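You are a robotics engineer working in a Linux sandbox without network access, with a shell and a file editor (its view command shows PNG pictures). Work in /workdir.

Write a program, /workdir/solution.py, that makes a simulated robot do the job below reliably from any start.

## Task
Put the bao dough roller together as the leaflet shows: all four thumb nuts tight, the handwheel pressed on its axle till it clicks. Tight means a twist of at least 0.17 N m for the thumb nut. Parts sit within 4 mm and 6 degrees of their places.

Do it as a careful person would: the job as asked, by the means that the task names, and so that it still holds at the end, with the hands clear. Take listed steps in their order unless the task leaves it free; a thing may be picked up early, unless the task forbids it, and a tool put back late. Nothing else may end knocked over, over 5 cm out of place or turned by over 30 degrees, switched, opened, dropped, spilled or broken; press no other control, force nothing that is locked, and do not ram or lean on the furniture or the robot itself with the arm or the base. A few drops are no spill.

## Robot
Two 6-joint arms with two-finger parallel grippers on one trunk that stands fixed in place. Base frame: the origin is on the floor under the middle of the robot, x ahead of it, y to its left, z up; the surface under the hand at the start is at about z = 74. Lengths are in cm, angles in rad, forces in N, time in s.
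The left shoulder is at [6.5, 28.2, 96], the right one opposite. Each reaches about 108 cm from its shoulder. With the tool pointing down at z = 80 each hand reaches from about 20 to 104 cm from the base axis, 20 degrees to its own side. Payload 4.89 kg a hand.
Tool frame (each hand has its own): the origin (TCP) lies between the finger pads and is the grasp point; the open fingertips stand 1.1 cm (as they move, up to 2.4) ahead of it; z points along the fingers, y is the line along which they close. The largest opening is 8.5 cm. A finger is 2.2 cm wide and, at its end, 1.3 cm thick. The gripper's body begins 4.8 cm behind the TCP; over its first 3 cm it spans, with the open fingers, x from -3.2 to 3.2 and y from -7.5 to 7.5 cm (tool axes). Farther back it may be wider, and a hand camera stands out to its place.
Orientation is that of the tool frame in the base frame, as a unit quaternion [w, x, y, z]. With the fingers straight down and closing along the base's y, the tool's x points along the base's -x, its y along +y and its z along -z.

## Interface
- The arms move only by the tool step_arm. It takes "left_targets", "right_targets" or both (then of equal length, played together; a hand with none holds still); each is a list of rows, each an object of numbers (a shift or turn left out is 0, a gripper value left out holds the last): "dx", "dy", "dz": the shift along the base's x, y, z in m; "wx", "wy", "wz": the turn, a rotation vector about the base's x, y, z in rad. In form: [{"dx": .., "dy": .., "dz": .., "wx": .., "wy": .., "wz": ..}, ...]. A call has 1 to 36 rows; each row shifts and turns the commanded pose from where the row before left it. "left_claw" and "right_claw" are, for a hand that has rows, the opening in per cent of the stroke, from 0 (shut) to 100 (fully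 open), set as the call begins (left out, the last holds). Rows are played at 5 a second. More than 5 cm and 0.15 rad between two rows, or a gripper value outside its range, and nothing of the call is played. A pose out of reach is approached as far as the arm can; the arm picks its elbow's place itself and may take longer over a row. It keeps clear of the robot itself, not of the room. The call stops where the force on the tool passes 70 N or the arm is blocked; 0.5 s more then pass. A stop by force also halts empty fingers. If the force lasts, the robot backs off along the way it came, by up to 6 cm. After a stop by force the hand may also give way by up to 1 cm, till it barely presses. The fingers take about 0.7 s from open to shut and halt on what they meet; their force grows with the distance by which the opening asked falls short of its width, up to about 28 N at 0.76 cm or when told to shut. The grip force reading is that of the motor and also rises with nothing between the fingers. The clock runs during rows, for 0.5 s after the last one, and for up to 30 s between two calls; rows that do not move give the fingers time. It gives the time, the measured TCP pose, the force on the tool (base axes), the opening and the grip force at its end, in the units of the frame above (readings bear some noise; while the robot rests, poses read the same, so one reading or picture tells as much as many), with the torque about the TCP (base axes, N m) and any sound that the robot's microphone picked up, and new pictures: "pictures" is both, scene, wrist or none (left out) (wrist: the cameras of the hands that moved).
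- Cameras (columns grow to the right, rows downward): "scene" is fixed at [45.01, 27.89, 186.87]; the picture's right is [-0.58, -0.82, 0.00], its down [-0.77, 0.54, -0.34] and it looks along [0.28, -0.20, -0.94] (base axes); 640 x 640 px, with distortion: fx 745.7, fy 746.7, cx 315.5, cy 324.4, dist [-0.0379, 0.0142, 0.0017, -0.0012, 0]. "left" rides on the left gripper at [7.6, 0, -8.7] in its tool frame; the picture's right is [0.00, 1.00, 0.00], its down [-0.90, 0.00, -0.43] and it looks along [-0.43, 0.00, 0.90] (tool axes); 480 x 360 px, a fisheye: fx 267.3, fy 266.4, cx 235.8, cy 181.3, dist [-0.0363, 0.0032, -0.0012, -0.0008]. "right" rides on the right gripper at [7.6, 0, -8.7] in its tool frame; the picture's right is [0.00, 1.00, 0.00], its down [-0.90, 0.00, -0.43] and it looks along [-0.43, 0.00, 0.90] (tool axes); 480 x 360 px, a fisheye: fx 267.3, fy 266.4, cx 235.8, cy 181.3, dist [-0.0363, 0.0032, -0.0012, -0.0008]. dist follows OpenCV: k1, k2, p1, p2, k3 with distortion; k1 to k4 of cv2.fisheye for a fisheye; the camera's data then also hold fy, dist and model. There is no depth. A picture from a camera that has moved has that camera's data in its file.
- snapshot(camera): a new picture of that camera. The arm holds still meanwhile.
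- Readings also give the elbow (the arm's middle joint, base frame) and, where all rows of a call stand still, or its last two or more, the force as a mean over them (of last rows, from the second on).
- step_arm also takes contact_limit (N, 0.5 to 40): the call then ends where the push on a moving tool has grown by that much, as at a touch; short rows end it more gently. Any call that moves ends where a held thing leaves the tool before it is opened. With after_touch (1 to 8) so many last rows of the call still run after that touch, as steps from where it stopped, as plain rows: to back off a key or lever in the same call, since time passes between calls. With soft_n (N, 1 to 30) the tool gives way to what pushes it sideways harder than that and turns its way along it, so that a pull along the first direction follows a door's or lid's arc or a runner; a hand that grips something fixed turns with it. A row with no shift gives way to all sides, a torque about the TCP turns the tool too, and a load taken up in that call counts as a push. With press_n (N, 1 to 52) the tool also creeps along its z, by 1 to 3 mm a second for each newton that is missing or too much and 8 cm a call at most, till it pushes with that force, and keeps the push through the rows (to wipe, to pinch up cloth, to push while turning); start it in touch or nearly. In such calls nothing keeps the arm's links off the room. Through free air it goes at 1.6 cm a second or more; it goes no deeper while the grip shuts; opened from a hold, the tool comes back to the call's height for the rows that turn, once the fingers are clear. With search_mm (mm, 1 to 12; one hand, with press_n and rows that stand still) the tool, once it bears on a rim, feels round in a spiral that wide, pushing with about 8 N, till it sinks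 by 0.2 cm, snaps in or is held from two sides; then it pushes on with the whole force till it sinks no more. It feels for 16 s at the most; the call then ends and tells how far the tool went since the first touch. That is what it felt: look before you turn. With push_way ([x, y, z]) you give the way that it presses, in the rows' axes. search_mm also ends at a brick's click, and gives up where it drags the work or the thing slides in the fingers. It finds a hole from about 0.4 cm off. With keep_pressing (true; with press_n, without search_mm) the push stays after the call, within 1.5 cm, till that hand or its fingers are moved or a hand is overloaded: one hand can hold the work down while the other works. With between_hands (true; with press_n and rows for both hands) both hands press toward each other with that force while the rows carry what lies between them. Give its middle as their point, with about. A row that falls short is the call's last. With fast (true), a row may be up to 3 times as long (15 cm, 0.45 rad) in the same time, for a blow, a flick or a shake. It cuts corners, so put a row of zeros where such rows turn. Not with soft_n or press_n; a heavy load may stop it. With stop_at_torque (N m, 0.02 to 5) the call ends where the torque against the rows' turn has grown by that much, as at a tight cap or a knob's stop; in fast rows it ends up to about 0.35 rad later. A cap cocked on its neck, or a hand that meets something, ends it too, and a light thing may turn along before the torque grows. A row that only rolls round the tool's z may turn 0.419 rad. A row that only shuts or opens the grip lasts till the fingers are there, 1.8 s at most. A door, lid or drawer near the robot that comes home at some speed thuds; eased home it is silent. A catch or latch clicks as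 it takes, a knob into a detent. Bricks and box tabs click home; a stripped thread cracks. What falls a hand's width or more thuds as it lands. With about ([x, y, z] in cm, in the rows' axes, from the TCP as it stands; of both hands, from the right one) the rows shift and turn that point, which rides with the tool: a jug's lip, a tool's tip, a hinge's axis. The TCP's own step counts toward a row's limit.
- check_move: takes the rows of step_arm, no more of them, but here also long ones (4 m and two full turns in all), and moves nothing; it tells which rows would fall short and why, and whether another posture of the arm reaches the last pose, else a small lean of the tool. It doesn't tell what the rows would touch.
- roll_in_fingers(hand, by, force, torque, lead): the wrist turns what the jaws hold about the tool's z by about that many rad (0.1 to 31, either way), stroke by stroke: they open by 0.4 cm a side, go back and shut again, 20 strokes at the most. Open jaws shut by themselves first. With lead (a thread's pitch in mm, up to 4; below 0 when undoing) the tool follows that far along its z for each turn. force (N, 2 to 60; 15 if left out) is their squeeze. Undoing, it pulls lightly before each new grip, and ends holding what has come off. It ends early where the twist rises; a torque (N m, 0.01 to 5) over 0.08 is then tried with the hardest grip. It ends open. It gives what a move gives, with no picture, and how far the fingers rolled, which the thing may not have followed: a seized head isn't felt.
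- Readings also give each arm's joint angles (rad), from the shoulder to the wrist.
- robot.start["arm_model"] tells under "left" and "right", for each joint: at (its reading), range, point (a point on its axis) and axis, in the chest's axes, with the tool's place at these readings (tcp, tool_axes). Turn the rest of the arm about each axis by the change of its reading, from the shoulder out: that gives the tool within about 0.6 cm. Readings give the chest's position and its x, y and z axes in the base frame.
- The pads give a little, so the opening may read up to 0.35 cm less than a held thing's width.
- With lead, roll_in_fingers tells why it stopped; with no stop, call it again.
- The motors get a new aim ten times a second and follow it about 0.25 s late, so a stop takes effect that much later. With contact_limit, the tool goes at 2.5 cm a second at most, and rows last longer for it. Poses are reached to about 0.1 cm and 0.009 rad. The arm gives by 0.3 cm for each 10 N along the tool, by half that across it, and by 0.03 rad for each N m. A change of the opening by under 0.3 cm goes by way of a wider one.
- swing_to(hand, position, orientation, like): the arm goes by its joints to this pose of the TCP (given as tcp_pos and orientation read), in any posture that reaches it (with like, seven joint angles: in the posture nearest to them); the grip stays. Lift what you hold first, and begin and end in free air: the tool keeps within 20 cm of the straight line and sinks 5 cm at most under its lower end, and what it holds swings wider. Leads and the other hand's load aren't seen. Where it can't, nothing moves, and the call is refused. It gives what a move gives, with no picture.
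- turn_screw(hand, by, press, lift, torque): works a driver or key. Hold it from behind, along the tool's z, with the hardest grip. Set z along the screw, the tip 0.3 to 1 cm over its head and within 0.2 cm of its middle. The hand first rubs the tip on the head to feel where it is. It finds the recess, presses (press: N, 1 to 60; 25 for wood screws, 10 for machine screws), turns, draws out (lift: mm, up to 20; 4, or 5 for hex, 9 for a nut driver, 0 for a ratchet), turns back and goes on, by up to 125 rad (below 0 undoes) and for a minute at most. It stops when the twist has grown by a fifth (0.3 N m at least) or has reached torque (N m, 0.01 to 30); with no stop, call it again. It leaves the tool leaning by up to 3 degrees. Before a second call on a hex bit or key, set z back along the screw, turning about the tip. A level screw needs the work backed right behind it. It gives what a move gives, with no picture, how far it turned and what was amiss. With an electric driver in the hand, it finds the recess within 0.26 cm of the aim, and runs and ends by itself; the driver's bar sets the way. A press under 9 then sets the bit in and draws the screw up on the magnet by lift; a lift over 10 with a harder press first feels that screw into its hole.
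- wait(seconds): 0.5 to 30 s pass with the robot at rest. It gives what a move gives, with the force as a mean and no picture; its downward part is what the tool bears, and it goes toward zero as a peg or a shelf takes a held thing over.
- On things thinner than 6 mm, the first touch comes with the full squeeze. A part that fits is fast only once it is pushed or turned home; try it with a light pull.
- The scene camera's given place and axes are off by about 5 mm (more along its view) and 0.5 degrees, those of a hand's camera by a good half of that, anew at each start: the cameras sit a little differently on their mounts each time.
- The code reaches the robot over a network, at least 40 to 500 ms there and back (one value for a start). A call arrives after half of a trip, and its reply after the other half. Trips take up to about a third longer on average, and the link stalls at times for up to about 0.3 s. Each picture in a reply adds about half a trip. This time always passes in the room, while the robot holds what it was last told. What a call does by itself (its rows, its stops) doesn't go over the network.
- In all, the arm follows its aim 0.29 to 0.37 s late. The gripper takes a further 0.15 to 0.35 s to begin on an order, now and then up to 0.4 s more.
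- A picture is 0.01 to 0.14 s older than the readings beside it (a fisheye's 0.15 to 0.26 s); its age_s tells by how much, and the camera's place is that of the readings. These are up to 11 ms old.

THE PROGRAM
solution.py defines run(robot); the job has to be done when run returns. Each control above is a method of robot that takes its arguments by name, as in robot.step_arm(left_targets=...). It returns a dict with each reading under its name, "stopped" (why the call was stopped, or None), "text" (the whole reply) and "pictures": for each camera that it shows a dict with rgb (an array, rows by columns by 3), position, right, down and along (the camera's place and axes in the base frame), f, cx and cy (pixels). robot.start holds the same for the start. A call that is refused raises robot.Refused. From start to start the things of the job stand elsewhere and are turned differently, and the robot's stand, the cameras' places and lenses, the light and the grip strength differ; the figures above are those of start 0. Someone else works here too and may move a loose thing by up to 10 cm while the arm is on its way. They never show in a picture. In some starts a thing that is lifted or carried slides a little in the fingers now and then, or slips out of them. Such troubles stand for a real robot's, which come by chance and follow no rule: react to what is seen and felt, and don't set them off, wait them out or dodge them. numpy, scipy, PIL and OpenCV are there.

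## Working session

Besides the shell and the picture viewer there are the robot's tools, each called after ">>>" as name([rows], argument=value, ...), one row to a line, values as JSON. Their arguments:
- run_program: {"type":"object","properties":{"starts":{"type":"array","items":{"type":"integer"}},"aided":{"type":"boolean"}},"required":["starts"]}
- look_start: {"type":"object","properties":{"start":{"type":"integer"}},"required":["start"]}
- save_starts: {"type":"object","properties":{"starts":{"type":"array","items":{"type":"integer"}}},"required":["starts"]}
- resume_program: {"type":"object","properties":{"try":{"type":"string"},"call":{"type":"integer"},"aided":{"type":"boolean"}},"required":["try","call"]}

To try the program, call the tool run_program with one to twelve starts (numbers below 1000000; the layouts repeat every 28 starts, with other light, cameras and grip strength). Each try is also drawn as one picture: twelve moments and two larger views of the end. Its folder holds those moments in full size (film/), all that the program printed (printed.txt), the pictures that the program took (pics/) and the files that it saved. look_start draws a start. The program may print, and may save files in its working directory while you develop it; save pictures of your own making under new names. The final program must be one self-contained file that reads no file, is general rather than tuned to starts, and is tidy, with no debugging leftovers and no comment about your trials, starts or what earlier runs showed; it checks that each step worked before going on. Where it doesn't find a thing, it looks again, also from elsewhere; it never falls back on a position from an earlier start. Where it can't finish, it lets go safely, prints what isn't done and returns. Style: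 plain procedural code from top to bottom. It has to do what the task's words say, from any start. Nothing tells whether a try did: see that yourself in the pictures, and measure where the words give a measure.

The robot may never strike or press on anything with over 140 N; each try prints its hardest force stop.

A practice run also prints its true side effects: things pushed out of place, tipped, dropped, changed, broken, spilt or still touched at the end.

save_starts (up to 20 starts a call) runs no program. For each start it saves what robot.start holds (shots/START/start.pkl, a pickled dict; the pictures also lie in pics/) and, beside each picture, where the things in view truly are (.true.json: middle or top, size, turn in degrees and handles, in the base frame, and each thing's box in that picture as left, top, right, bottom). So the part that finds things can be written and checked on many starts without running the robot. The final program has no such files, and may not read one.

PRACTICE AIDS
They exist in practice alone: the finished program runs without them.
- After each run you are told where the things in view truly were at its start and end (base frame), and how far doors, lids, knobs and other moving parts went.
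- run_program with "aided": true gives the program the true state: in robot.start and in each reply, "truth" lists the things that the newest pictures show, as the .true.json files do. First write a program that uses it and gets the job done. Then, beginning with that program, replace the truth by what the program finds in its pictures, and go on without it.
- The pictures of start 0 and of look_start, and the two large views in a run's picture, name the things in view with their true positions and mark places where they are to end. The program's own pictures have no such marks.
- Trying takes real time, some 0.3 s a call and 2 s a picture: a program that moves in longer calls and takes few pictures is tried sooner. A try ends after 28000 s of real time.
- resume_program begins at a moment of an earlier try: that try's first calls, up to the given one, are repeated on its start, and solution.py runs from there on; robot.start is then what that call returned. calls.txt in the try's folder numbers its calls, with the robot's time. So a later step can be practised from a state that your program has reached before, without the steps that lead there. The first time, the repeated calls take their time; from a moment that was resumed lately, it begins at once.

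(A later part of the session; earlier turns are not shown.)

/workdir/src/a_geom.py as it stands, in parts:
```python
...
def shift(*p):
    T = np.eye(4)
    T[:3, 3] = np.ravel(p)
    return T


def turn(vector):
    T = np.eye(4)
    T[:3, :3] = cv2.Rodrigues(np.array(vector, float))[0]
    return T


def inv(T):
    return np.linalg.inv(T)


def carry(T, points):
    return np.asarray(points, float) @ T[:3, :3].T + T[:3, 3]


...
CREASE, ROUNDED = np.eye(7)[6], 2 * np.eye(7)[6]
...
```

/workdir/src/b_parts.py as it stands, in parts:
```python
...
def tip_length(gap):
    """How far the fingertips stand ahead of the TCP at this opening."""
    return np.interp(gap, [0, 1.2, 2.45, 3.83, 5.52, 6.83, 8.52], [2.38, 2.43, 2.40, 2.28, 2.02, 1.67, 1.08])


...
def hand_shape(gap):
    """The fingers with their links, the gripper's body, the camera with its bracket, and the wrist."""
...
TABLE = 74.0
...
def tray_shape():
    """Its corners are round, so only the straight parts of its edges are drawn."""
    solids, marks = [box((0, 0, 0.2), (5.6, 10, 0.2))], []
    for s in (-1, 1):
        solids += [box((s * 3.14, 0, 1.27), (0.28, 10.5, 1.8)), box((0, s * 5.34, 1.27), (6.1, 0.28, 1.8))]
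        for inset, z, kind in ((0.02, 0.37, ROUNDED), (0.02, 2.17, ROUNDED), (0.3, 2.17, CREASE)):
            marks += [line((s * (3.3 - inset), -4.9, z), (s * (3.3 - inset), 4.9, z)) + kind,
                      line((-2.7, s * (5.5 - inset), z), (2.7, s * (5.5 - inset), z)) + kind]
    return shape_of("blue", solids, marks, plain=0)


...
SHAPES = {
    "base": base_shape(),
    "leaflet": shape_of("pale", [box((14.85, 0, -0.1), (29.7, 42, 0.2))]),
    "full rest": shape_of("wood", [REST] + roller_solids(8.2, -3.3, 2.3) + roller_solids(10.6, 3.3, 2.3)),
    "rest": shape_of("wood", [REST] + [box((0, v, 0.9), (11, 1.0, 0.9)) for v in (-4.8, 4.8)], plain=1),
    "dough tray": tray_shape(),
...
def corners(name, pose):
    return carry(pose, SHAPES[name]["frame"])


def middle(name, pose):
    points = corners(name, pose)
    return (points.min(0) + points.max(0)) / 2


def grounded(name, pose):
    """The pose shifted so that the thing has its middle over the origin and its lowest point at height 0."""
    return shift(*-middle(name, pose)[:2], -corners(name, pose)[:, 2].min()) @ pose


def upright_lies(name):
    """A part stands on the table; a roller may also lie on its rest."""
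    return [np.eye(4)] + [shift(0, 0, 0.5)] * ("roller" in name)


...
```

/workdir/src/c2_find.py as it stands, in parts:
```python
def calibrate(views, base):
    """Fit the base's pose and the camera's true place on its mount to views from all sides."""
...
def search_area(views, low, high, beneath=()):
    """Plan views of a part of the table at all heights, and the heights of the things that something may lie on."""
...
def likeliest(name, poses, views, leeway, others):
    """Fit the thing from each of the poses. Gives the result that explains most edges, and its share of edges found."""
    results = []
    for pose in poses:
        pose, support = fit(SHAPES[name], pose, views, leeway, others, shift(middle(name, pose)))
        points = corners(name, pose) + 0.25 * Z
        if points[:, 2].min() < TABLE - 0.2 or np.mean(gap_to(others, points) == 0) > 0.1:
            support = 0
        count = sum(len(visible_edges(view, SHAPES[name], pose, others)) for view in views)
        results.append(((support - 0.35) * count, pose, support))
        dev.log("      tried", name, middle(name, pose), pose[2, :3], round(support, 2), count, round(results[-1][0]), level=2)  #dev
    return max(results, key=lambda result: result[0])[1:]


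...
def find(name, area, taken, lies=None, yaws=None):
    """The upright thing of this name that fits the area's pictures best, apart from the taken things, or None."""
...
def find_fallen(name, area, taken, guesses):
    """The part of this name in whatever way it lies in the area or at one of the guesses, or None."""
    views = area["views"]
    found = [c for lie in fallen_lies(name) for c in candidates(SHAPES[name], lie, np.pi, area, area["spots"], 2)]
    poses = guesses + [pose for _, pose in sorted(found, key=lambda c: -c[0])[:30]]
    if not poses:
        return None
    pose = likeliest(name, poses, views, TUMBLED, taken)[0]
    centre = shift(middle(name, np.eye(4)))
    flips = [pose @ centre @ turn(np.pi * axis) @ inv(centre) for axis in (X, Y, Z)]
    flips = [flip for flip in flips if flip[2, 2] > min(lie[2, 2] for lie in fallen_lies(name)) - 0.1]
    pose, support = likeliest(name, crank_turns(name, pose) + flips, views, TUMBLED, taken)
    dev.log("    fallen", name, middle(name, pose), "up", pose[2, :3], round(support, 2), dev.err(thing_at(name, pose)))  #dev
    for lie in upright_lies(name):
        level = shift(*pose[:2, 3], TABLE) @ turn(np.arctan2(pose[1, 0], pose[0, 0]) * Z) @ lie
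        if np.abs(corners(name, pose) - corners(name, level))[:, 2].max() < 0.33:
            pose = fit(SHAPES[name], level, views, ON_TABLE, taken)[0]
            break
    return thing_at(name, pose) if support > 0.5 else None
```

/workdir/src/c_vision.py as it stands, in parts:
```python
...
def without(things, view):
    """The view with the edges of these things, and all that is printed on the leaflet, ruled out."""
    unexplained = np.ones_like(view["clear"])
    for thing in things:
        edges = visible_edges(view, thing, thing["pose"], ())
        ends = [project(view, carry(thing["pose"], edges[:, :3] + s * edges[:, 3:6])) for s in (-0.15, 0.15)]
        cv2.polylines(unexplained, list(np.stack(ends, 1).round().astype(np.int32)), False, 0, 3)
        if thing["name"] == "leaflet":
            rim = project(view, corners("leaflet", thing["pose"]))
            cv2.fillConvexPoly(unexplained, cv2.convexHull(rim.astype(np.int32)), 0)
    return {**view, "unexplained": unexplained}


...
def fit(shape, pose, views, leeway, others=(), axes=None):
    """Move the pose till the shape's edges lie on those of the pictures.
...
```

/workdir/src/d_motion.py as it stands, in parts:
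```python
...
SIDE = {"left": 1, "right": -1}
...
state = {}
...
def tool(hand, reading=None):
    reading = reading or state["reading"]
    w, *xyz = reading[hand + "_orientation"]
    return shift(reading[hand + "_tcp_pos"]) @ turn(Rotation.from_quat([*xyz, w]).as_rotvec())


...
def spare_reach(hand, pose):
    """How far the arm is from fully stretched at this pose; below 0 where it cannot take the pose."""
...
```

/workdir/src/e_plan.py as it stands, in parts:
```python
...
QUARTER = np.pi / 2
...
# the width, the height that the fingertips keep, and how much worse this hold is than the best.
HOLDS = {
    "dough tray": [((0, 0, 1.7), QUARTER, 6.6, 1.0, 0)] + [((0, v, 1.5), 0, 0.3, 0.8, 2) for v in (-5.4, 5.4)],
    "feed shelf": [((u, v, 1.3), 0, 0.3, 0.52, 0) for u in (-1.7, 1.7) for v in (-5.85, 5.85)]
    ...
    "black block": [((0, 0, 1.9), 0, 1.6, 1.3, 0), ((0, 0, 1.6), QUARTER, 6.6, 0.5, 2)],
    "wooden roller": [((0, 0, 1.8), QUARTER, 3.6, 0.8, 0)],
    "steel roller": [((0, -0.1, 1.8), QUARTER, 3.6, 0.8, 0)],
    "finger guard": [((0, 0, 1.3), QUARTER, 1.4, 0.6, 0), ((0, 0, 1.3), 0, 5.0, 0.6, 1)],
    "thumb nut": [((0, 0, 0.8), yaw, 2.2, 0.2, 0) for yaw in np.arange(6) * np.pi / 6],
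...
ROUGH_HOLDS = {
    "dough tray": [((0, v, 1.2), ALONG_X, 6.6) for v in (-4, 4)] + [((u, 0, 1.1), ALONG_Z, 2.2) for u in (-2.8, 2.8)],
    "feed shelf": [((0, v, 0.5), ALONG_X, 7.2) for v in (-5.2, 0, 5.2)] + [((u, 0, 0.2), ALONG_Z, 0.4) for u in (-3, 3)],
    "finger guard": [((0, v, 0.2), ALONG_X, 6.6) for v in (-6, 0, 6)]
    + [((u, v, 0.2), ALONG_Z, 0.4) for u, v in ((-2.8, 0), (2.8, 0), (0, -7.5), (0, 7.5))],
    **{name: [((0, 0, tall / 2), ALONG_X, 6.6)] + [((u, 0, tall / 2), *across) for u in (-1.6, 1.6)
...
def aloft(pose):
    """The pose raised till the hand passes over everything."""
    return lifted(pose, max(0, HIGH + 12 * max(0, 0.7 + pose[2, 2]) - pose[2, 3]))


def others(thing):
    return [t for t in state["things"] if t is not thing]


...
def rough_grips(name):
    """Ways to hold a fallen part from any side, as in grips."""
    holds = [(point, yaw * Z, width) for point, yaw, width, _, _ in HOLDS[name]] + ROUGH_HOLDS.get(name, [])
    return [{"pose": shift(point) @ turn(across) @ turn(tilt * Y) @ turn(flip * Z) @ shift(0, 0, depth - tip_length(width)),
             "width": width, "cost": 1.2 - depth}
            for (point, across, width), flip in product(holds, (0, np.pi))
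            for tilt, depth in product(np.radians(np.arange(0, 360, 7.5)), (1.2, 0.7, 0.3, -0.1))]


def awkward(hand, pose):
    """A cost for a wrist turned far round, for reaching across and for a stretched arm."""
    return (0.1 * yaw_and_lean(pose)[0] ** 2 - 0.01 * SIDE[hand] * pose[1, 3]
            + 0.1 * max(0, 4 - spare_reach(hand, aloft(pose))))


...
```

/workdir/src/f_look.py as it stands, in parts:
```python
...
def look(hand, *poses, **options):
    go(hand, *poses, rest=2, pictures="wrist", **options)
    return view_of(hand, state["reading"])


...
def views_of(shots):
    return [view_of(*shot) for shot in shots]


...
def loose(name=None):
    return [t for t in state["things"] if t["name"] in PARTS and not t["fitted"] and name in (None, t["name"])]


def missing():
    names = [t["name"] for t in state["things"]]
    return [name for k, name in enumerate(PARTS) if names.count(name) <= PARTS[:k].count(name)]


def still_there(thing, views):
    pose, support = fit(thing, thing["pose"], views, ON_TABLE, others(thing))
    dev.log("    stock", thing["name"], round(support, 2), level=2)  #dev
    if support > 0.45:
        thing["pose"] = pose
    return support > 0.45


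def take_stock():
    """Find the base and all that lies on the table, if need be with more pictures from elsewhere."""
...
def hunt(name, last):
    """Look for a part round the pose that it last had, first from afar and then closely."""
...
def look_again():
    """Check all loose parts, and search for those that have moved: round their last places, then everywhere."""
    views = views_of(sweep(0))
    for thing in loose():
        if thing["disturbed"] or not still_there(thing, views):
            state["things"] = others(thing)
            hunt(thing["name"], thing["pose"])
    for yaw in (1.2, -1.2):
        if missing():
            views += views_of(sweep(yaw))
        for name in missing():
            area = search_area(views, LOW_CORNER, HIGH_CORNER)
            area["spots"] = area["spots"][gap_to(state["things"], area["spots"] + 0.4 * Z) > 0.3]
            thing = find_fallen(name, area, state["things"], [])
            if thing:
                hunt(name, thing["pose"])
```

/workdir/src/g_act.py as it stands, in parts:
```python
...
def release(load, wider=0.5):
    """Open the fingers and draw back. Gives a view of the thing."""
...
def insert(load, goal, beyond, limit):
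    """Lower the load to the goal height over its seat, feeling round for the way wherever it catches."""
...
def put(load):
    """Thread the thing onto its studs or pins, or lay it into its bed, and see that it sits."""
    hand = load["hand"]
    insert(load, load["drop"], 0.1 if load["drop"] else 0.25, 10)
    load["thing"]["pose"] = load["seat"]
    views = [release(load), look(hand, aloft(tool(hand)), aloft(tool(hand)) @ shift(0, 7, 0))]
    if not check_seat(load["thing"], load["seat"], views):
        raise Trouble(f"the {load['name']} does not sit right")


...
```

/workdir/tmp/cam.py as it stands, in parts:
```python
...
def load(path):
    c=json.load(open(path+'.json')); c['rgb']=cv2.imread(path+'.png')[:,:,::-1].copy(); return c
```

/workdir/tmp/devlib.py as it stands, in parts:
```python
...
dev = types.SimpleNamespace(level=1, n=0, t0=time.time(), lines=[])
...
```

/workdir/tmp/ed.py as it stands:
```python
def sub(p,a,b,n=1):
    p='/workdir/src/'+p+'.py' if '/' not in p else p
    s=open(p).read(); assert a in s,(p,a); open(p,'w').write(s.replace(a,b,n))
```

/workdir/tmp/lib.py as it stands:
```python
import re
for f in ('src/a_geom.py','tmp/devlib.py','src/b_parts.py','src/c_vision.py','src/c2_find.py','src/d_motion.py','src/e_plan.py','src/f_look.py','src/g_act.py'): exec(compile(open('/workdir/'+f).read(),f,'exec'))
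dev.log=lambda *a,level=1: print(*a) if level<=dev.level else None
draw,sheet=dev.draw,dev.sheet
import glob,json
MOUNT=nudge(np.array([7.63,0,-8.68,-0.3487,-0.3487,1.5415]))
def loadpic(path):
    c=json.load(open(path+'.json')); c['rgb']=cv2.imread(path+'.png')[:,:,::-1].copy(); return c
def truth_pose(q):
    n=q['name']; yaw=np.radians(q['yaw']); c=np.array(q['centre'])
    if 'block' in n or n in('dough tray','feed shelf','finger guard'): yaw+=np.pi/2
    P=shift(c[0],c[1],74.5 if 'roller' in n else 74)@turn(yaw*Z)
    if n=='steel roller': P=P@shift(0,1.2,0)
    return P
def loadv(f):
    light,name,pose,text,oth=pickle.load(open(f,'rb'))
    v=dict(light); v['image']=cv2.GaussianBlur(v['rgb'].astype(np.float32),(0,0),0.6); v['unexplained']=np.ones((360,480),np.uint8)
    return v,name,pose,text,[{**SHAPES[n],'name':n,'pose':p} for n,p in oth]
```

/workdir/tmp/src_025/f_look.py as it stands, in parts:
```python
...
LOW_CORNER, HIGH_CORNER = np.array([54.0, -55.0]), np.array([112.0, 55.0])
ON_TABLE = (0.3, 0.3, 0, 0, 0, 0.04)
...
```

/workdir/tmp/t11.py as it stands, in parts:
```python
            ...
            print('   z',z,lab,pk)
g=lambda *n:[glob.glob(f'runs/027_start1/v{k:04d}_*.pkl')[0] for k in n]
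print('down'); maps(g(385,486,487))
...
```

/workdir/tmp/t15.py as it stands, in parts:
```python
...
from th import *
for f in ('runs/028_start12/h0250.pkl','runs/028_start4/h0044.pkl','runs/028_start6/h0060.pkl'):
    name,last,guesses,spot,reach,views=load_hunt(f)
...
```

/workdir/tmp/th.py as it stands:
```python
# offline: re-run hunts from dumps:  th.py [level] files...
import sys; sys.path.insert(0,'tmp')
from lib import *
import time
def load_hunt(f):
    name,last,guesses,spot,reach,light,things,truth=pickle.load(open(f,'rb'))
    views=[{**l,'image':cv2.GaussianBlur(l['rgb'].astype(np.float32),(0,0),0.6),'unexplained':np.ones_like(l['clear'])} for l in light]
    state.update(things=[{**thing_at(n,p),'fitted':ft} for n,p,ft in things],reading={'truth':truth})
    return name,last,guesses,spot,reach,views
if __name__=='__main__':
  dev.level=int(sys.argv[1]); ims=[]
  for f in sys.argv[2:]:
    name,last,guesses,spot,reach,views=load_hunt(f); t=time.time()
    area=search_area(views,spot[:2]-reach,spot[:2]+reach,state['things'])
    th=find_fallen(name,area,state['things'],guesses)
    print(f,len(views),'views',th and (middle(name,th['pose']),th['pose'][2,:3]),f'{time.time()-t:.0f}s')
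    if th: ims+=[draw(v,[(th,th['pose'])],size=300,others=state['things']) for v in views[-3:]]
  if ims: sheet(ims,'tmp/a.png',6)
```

View /workdir/tmp/a.png

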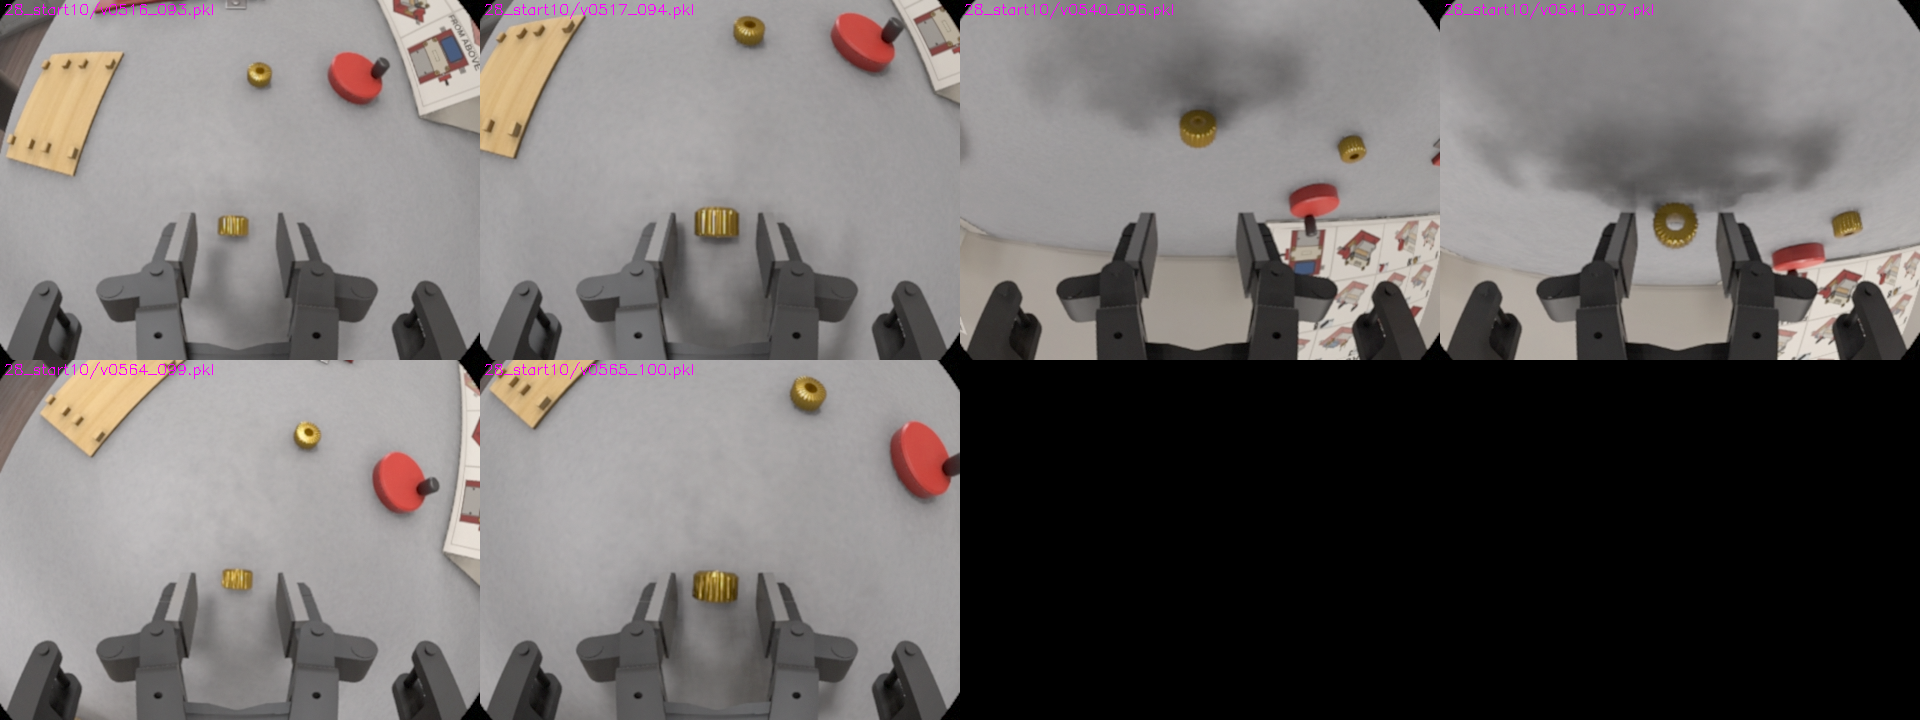

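```bash
cd /workdir; cat > tmp/t16.py <<'E'
import sys; sys.path.insert(0,'tmp')
from lib import *
for f in ('v0517_094','v0541_097','v0565_100'):
    v,name,pose,text,oth=loadv(f'runs/028_start10/{f}.pkl')
    c=middle(name,pose); c2=c.copy(); c2[2]=75.08
    print(f,c,'in tool',carry(inv(v['tool']),c2),'tool z',v['tool'][:3,2],'y',v['tool'][:3,1],'axis',pose[:3,2],'lowest tip',carry(v['tool'],hand_shape(2.2)[1])[:,2].min())
E
python3 tmp/t16.py; sed -n '/c562\]   plan/,/c578/p' runs/028_start10/log.txt | cut -c1-170 | head -8; sed -n '/c374\]   plan/,/c391/p' runs/028_start10/log.txt | cut -c1-170 | head -8
```

```text
v0517_094 [ 82.859 -38.003  75.128] in tool [ 0.074 -0.053  2.517] tool z [-0.011  0.624 -0.781] y [1.    0.024 0.005] axis [ 0.012 -1.    -0.022] lowest tip 74.426018631635
v0541_097 [ 83.225 -36.585  75.076] in tool [-0.166 -0.122  2.607] tool z [ 0.598  0.02  -0.802] y [-0.039  0.999 -0.004] axis [-0.999 -0.041  0.017] lowest tip 74.47730384132021
v0565_100 [ 85.038 -37.721  75.223] in tool [0.066 0.035 2.196] tool z [-0.222  0.447 -0.867] y [0.893 0.45  0.004] axis [ 0.442 -0.897 -0.002] lowest tip 74.31038300361466
[ 2234.1 c562]   plan righting right tilt 0 width 2.2 gap 4.0 drop 0 seat [ 84.689 -38.004  74.363] up [0.    0.383 0.924] cost 2.41
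[ 2253.7 c564]     sight thumb nut [ 84.697 -37.091  75.225] off 0.078 support 0.81 err [ 0.11 -0.02  0.22] tilt 90
[ 2257.6 c565]     sight thumb nut [ 84.685 -37.088  75.225] off 0.013 support 0.61 err [ 0.09 -0.02  0.22] tilt 90
[ 2261.5 c568]     gap 2.2 38.1 [0.4, 0.5, 0.0]
[ 2263.4 c569]     carry 17 heights [3. 3. 3. 2. 3. 4.]
[ 2267.9 c570]     in hand [ 0.007  0.001 -0.039] [-0.001 -0.007  0.001] support 0.77 gap 2.2 err [-0.21  0.02  0.05] tilt 23 prior err [-0.21  0.02  0.09] tilt 23
[ 2272.9 c572]     STOP [-0.395  0.002 -0.434] [0.1, -0.1, 0.9] [-0.01, -0.04, -0.01] 2.2 stopped in row 10 (right hand): the force on the tool changed by as much as was 
[ 2291.9 c578]     fallen thumb nut [ 84.968 -37.987  74.732] up [-0.008  0.026  1.   ] 0.73 err [-0.02  0.01  0.05] tilt 0
[ 1262.2 c374]   plan righting right tilt 0 width 2.2 gap 4.0 drop 0 seat [64.612 18.004 74.474] up [-0.    -0.5    0.866] cost 2.59
[ 1278.5 c376]     sight thumb nut [56.423 -8.895 75.273] off 0.146 support 0.53 err [0.01 0.09 0.19] tilt 90
[ 1282.2 c377]     sight thumb nut [56.529 -8.873 75.273] off 0.108 support 0.46 err [0.12 0.1  0.19] tilt 90
[ 1286.2 c380]     gap 2.22 37.6 [0.3, -0.3, 0.1]
[ 1288.0 c381]     carry 13 heights [3. 3. 2. 3. 4.]
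[ 1291.8 c382]     in hand [-0.001 -0.     0.009] [ 0.  0. -0.] support 0.44 gap 2.22 err [-0.12 -0.03  0.12] tilt 23 prior err [-0.12 -0.03  0.12] tilt 23
[ 1296.8 c384]     STOP [-0.401  0.006 -0.399] [0.9, 0.4, 1.3] [-0.03, -0.04, -0.01] 2.22 stopped in row 11 (right hand): the force on the tool changed by as much as was 
[ 1319.3 c391]     fallen thumb nut [65.147 17.98  74.758] up [0.026 0.008 1.   ] 0.78 err [ 0.05 -0.02  0.08] tilt 0
```

```bash
cd /workdir/tmp; python3 - <<'E'
from ed import sub
sub('b_parts','''(0.3, 2.17, CREASE)):''','''(0.3, 2.17, CREASE),
                               (0.38, 0.42, CREASE)):''')
sub('c_vision','''            cv2.fillConvexPoly(unexplained, cv2.convexHull(rim.astype(np.int32)), 0)
''','''            cv2.fillConvexPoly(unexplained, cv2.convexHull(rim.astype(np.int32)), 0)
            cv2.polylines(unexplained, [cv2.convexHull(rim.astype(np.int32))], True, 0, 30)
''')
sub('c2_find','== 0) > 0.1:','== 0) > 0.25:')
sub('c2_find','''    for lie in upright_lies(name):
        level =''','''    if corners(name, pose)[:, 2].min() < TABLE + 0.3:
        pose = shift(*middle(name, pose)[:2], TABLE) @ grounded(name, pose)
    for lie in upright_lies(name):
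        level =''')
sub('c2_find','if support > 0.5 else','if support > 0.47 else')
sub('e_plan','''    "wooden roller": [((0, 0, 1.8), QUARTER, 3.6, 0.8, 0)],
    "steel roller": [((0, -0.1, 1.8), QUARTER, 3.6, 0.8, 0)],
''','''    "wooden roller": ROLLER_HOLDS + [((0, v, 1.8), QUARTER, 1.0, 0.8, 3) for v in (-7.4, 7.4)],
    "steel roller": ROLLER_HOLDS,
''')
sub('e_plan','HOLDS = {\n    "dough tray": [((0, 0','''ROLLER_HOLDS = [((0, v, 1.8), QUARTER, 3.6, floor, cost)
                for v, floor, cost in ((0, 0.8, 0), (0, 1.25, 1), (-2.2, 0.8, 2), (2.2, 0.8, 2))]
HOLDS = {\n    "dough tray": [((0, 0''')
s=open('/workdir/src/e_plan.py').read()
a=s[s.index('    return [{"pose": shift(point) @ turn(across)'):s.index('def awkward')]
sub('e_plan',a,'''    depths = [(1.2, 0), (0.7, 0.5), (0.35, 1)] + [(-0.1, 2.5)] * (name in ROUGH_HOLDS)
    tilts = [turn(tilt * Y) @ turn(flip * Z) for tilt in np.radians(np.arange(0, 360, 7.5)) for flip in (0, np.pi)]
    return [{"pose": shift(point) @ turn(across) @ tilt @ shift(0, 0, depth - tip_length(width)),
             "width": width, "cost": cost}
            for (point, across, width), tilt, (depth, cost) in product(holds, tilts, depths)]


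''')
sub('g_act','''    views = [release(load), look(hand, aloft(tool(hand)), aloft(tool(hand)) @ shift(0, 7, 0))]
''','''    views = [release(load)]
    above = aloft(tool(hand))
    views.append(look(hand, above, max((above @ shift(0, y, 0) for y in (-7, 7)), key=lambda p: spare_reach(hand, p))))
''')
s=open('/workdir/src/f_look.py').read()
a=s[s.index('    for thing in loose():\n        if thing["disturbed"]'):s.index('    for yaw in (1.2, -1.2):\n        if missing')]
sub('f_look',a,'''    gone = [thing for thing in loose() if thing["disturbed"] or not still_there(thing, views)]
    for thing in gone:
        state["things"] = others(thing)
    for thing in gone:
        hunt(thing["name"], thing["pose"])
''')
sub('f_look','level=2)  #dev\n    if support > 0.45',')  #dev\n    if support > 0.45')
sub('f_look','round(support, 2), )','round(support, 2), level=1 + (support > 0.55))')
E
cd ..; ls -la runs/009_start*/survey.pkl; cat > tmp/t17.py <<'E'
import sys; sys.path.insert(0,'tmp')
from lib import *
import lib,pickle,time
for s in sys.argv[1:]:
    truth,log=pickle.load(open(f'runs/009_start{s}/survey.pkl','rb'))
    state.update(mount={h:MOUNT for h in SIDE},things=[],reading={'truth':truth})
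    shots=log[:4]+log[7:11]
    base=find('base',search_area(views_of(shots),LOW_CORNER,HIGH_CORNER),[],yaws=0.6)
    for h,l in (('left',log[:7]),('right',log[7:])):
        base['pose'],c,sup=calibrate(views_of(l),base['pose']); state['mount'][h]=MOUNT@c
    state['base']=base['pose']; state['things'].append(base)
    lib.find_base=lambda: shots
    dev.level=0; take_stock(); views=views_of(shots); print(s,missing())
    for t in loose():
        print(' ',t['name'].split()[0],*[round(fit(t,d@t['pose'],views,ON_TABLE,others(t))[1],2) for d in (np.eye(4),shift(2,1,0),shift(0,4,0))],end=';')
    print(); print(' leaflet',state['things'][1]['pose'][:3,3]-base['pose'][:3,3])
E
export OMP_NUM_THREADS=1 OPENBLAS_NUM_THREADS=1; (python3 tmp/t17.py 3 7 13 > tmp/o1.txt 2>&1 & python3 tmp/t17.py 19 22 27 > tmp/o2.txt 2>&1; wait); cat tmp/o1.txt tmp/o2.txt
```

```text
-rw-r--r-- 1 agent agent 7326489 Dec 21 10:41 runs/009_start13/survey.pkl
-rw-r--r-- 1 agent agent 7326526 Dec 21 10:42 runs/009_start19/survey.pkl
-rw-r--r-- 1 agent agent 7326511 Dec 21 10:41 runs/009_start22/survey.pkl
-rw-r--r-- 1 agent agent 7326585 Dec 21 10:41 runs/009_start27/survey.pkl
-rw-r--r-- 1 agent agent 7326611 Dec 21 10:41 runs/009_start3/survey.pkl
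-rw-r--r-- 1 agent agent 7326439 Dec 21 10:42 runs/009_start7/survey.pkl
3 []
  wooden 0.67 0.19 0.31;  steel 0.47 0.21 0.19;  finger 0.69 0.43 0.14;  feed 0.75 0.39 0.23;  dough 0.62 0.37 0.28;  handwheel 0.73 0.23 0.16;  brass 0.79 0.15 0.33;  white 0.75 0.36 0.18;  black 0.89 0.18 0.34;  brass 0.76 0.18 0.03;  white 0.73 0.17 0.1;  black 0.81 0.23 0.45;  thumb 0.78 0.25 0.01;  thumb 0.78 0.09 0.04;  thumb 0.78 0.12 0.15;  thumb 0.77 0.24 0.01;
 leaflet [29.005  1.351  0.   ]
7 []
  wooden 0.56 0.27 0.25;  steel 0.52 0.22 0.39;  finger 0.73 0.19 0.26;  feed 0.63 0.31 0.21;  dough 0.66 0.53 0.15;  handwheel 0.65 0.2 0.06;  brass 0.73 0.25 0.05;  white 0.84 0.2 0.33;  black 0.81 0.17 0.35;  brass 0.74 0.16 0.09;  white 0.66 0.22 0.13;  black 0.71 0.32 0.11;  thumb 0.8 0.09 0.04;  thumb 0.8 0.14 0.16;  thumb 0.81 0.24 0.01;  thumb 0.77 0.11 0.14;
 leaflet [27.409  2.653  0.   ]
13 []
  wooden 0.62 0.29 0.36;  steel 0.68 0.3 0.33;  finger 0.65 0.33 0.1;  feed 0.58 0.31 0.15;  dough 0.72 0.52 0.11;  handwheel 0.66 0.22 0.09;  brass 0.78 0.18 0.37;  white 0.7 0.29 0.22;  black 0.72 0.27 0.45;  brass 0.71 0.4 0.16;  white 0.61 0.19 0.28;  black 0.7 0.34 0.18;  thumb 0.87 0.08 0.21;  thumb 0.83 0.12 0.01;  thumb 0.81 0.13 0.06;  thumb 0.79 0.19 0.11;
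 leaflet [29.13   3.283  0.   ]
19 []
  wooden 0.71 0.22 0.24;  steel 0.45 0.23 0.23;  finger 0.68 0.33 0.09;  feed 0.75 0.29 0.28;  dough 0.67 0.54 0.15;  handwheel 0.73 0.18 0.1;  brass 0.78 0.32 0.08;  white 0.72 0.39 0.25;  black 0.82 0.42 0.3;  brass 0.81 0.4 0.17;  white 0.75 0.32 0.12;  black 0.83 0.39 0.11;  thumb 0.81 0.25 0.03;  thumb 0.8 0.27 0.02;  thumb 0.77 0.24 0.04;  thumb 0.79 0.12 0.02;
 leaflet [26.687  8.069  0.001]
22 []
  wooden 0.64 0.19 0.34;  steel 0.49 0.19 0.28;  finger 0.71 0.16 0.24;  feed 0.68 0.26 0.14;  dough 0.64 0.48 0.2;  handwheel 0.66 0.18 0.16;  brass 0.81 0.34 0.11;  white 0.83 0.25 0.4;  black 0.89 0.39 0.1;  brass 0.74 0.2 0.11;  white 0.73 0.25 0.07;  black 0.86 0.22 0.32;  thumb 0.8 0.09 0.02;  thumb 0.76 0.12 0.33;  thumb 0.73 0.24 0.01;  thumb 0.78 0.09 0.01;
 leaflet [28.05   2.616  0.   ]
Traceback (most recent call last):
  File "/workdir/tmp/t17.py", line 13, in <module>
    dev.level=0; take_stock(); views=views_of(shots); print(s,missing())
                 ~~~~~~~~~~^^
  File "src/f_look.py", line 136, in take_stock
    views += views_of(sweep(yaw))
                      ~~~~~^^^^^
  File "src/f_look.py", line 43, in sweep
    use(hand)
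    ~~~^^^^^^
  File "src/f_look.py", line 36, in use
    park("left" if hand == "right" else "right")
    ~~~~^^^^^^^^^^^^^^^^^^^^^^^^^^^^^^^^^^^^^^^^
  File "src/f_look.py", line 31, in park
    if length(tool(hand)[:3, 3] - parked[:3, 3]) > 1:
              ~~~~^^^^^^
  File "src/d_motion.py", line 26, in tool
    w, *xyz = reading[hand + "_orientation"]
              ~~~~~~~^^^^^^^^^^^^^^^^^^^^^^^
KeyError: 'right_orientation'
```

```bash
cd /workdir; cat > tmp/t18.py <<'E'
import sys; sys.path.insert(0,'tmp')
from th import *
ims=[]
for d in ('027_start1','028_start4','028_start10'):
  seen=set()
  for f in sorted(glob.glob(f'runs/{d}/v*.pkl')):
    v,name,pose,text,oth=loadv(f)
    if 'roller' in name and name not in seen:
        seen.add(name); ims.append(draw(v,[(SHAPES[name],pose)],size=480,others=oth,s=4)); cv2.putText(ims[-1],text,(3,14),0,0.5,(255,0,255),1)
name,last,guesses,spot,reach,views=load_hunt('runs/028_start8/h0082.pkl')
L=[t for t in state['things'] if t['name']=='leaflet'][0]
ims+=[draw(v,[(L,L['pose'])],size=480,crop=False) for v in views[:2]]
sheet(ims,'tmp/a.png',4)
E
python3 tmp/t18.py
```

```text
(no output)
```

View /workdir/tmp/a.png

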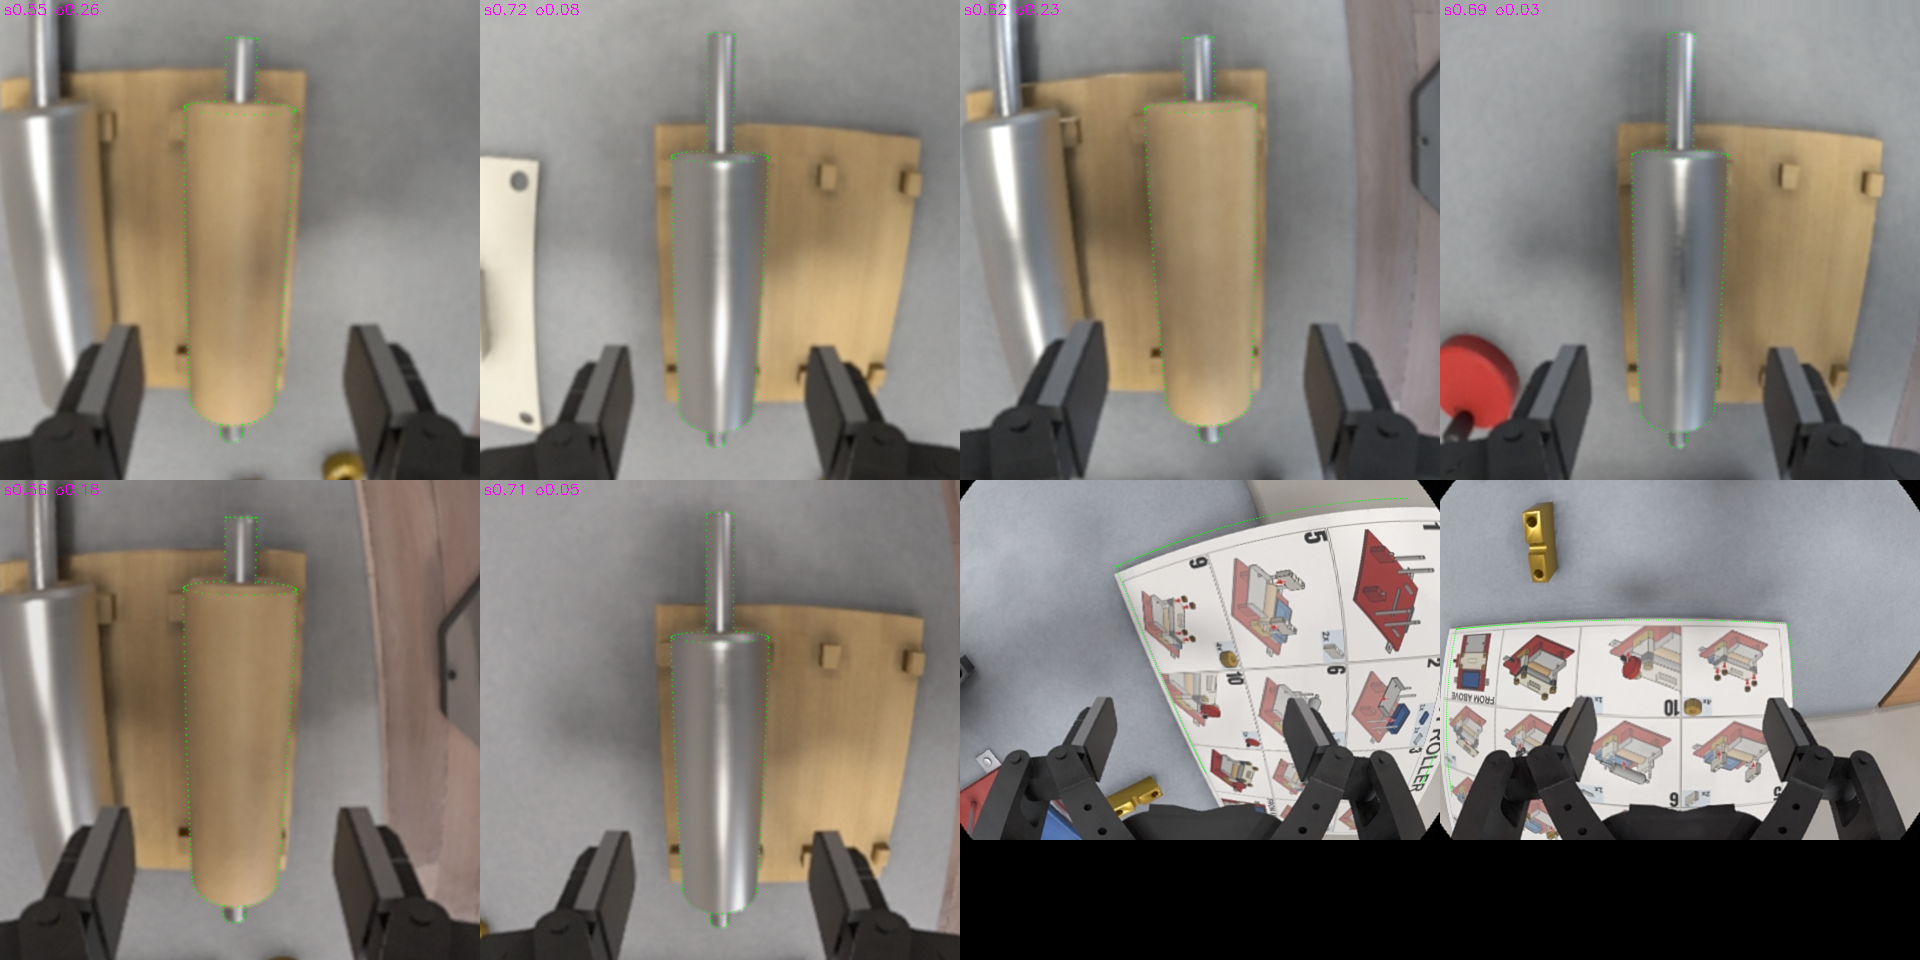

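```bash
cd /workdir; wc -l src/*.py; ls runs | tail -30
```

```text
  147 src/a_geom.py
  151 src/b_parts.py
  199 src/c2_find.py
  172 src/c_vision.py
   93 src/d_motion.py
  256 src/e_plan.py
  172 src/f_look.py
  355 src/g_act.py
 1545 total
018_start7
019_start7
020_start7
021_start7
022_start3
022_start7
023_start13
023_start16
023_start22
023_start5
024_start5
025_start0
025_start13
025_start16
025_start17
025_start22
025_start5
026_start1
026_start13
026_start20
026_start9
027_start1
027_start20
028_start10
028_start11
028_start12
028_start2
028_start4
028_start6
028_start8
```

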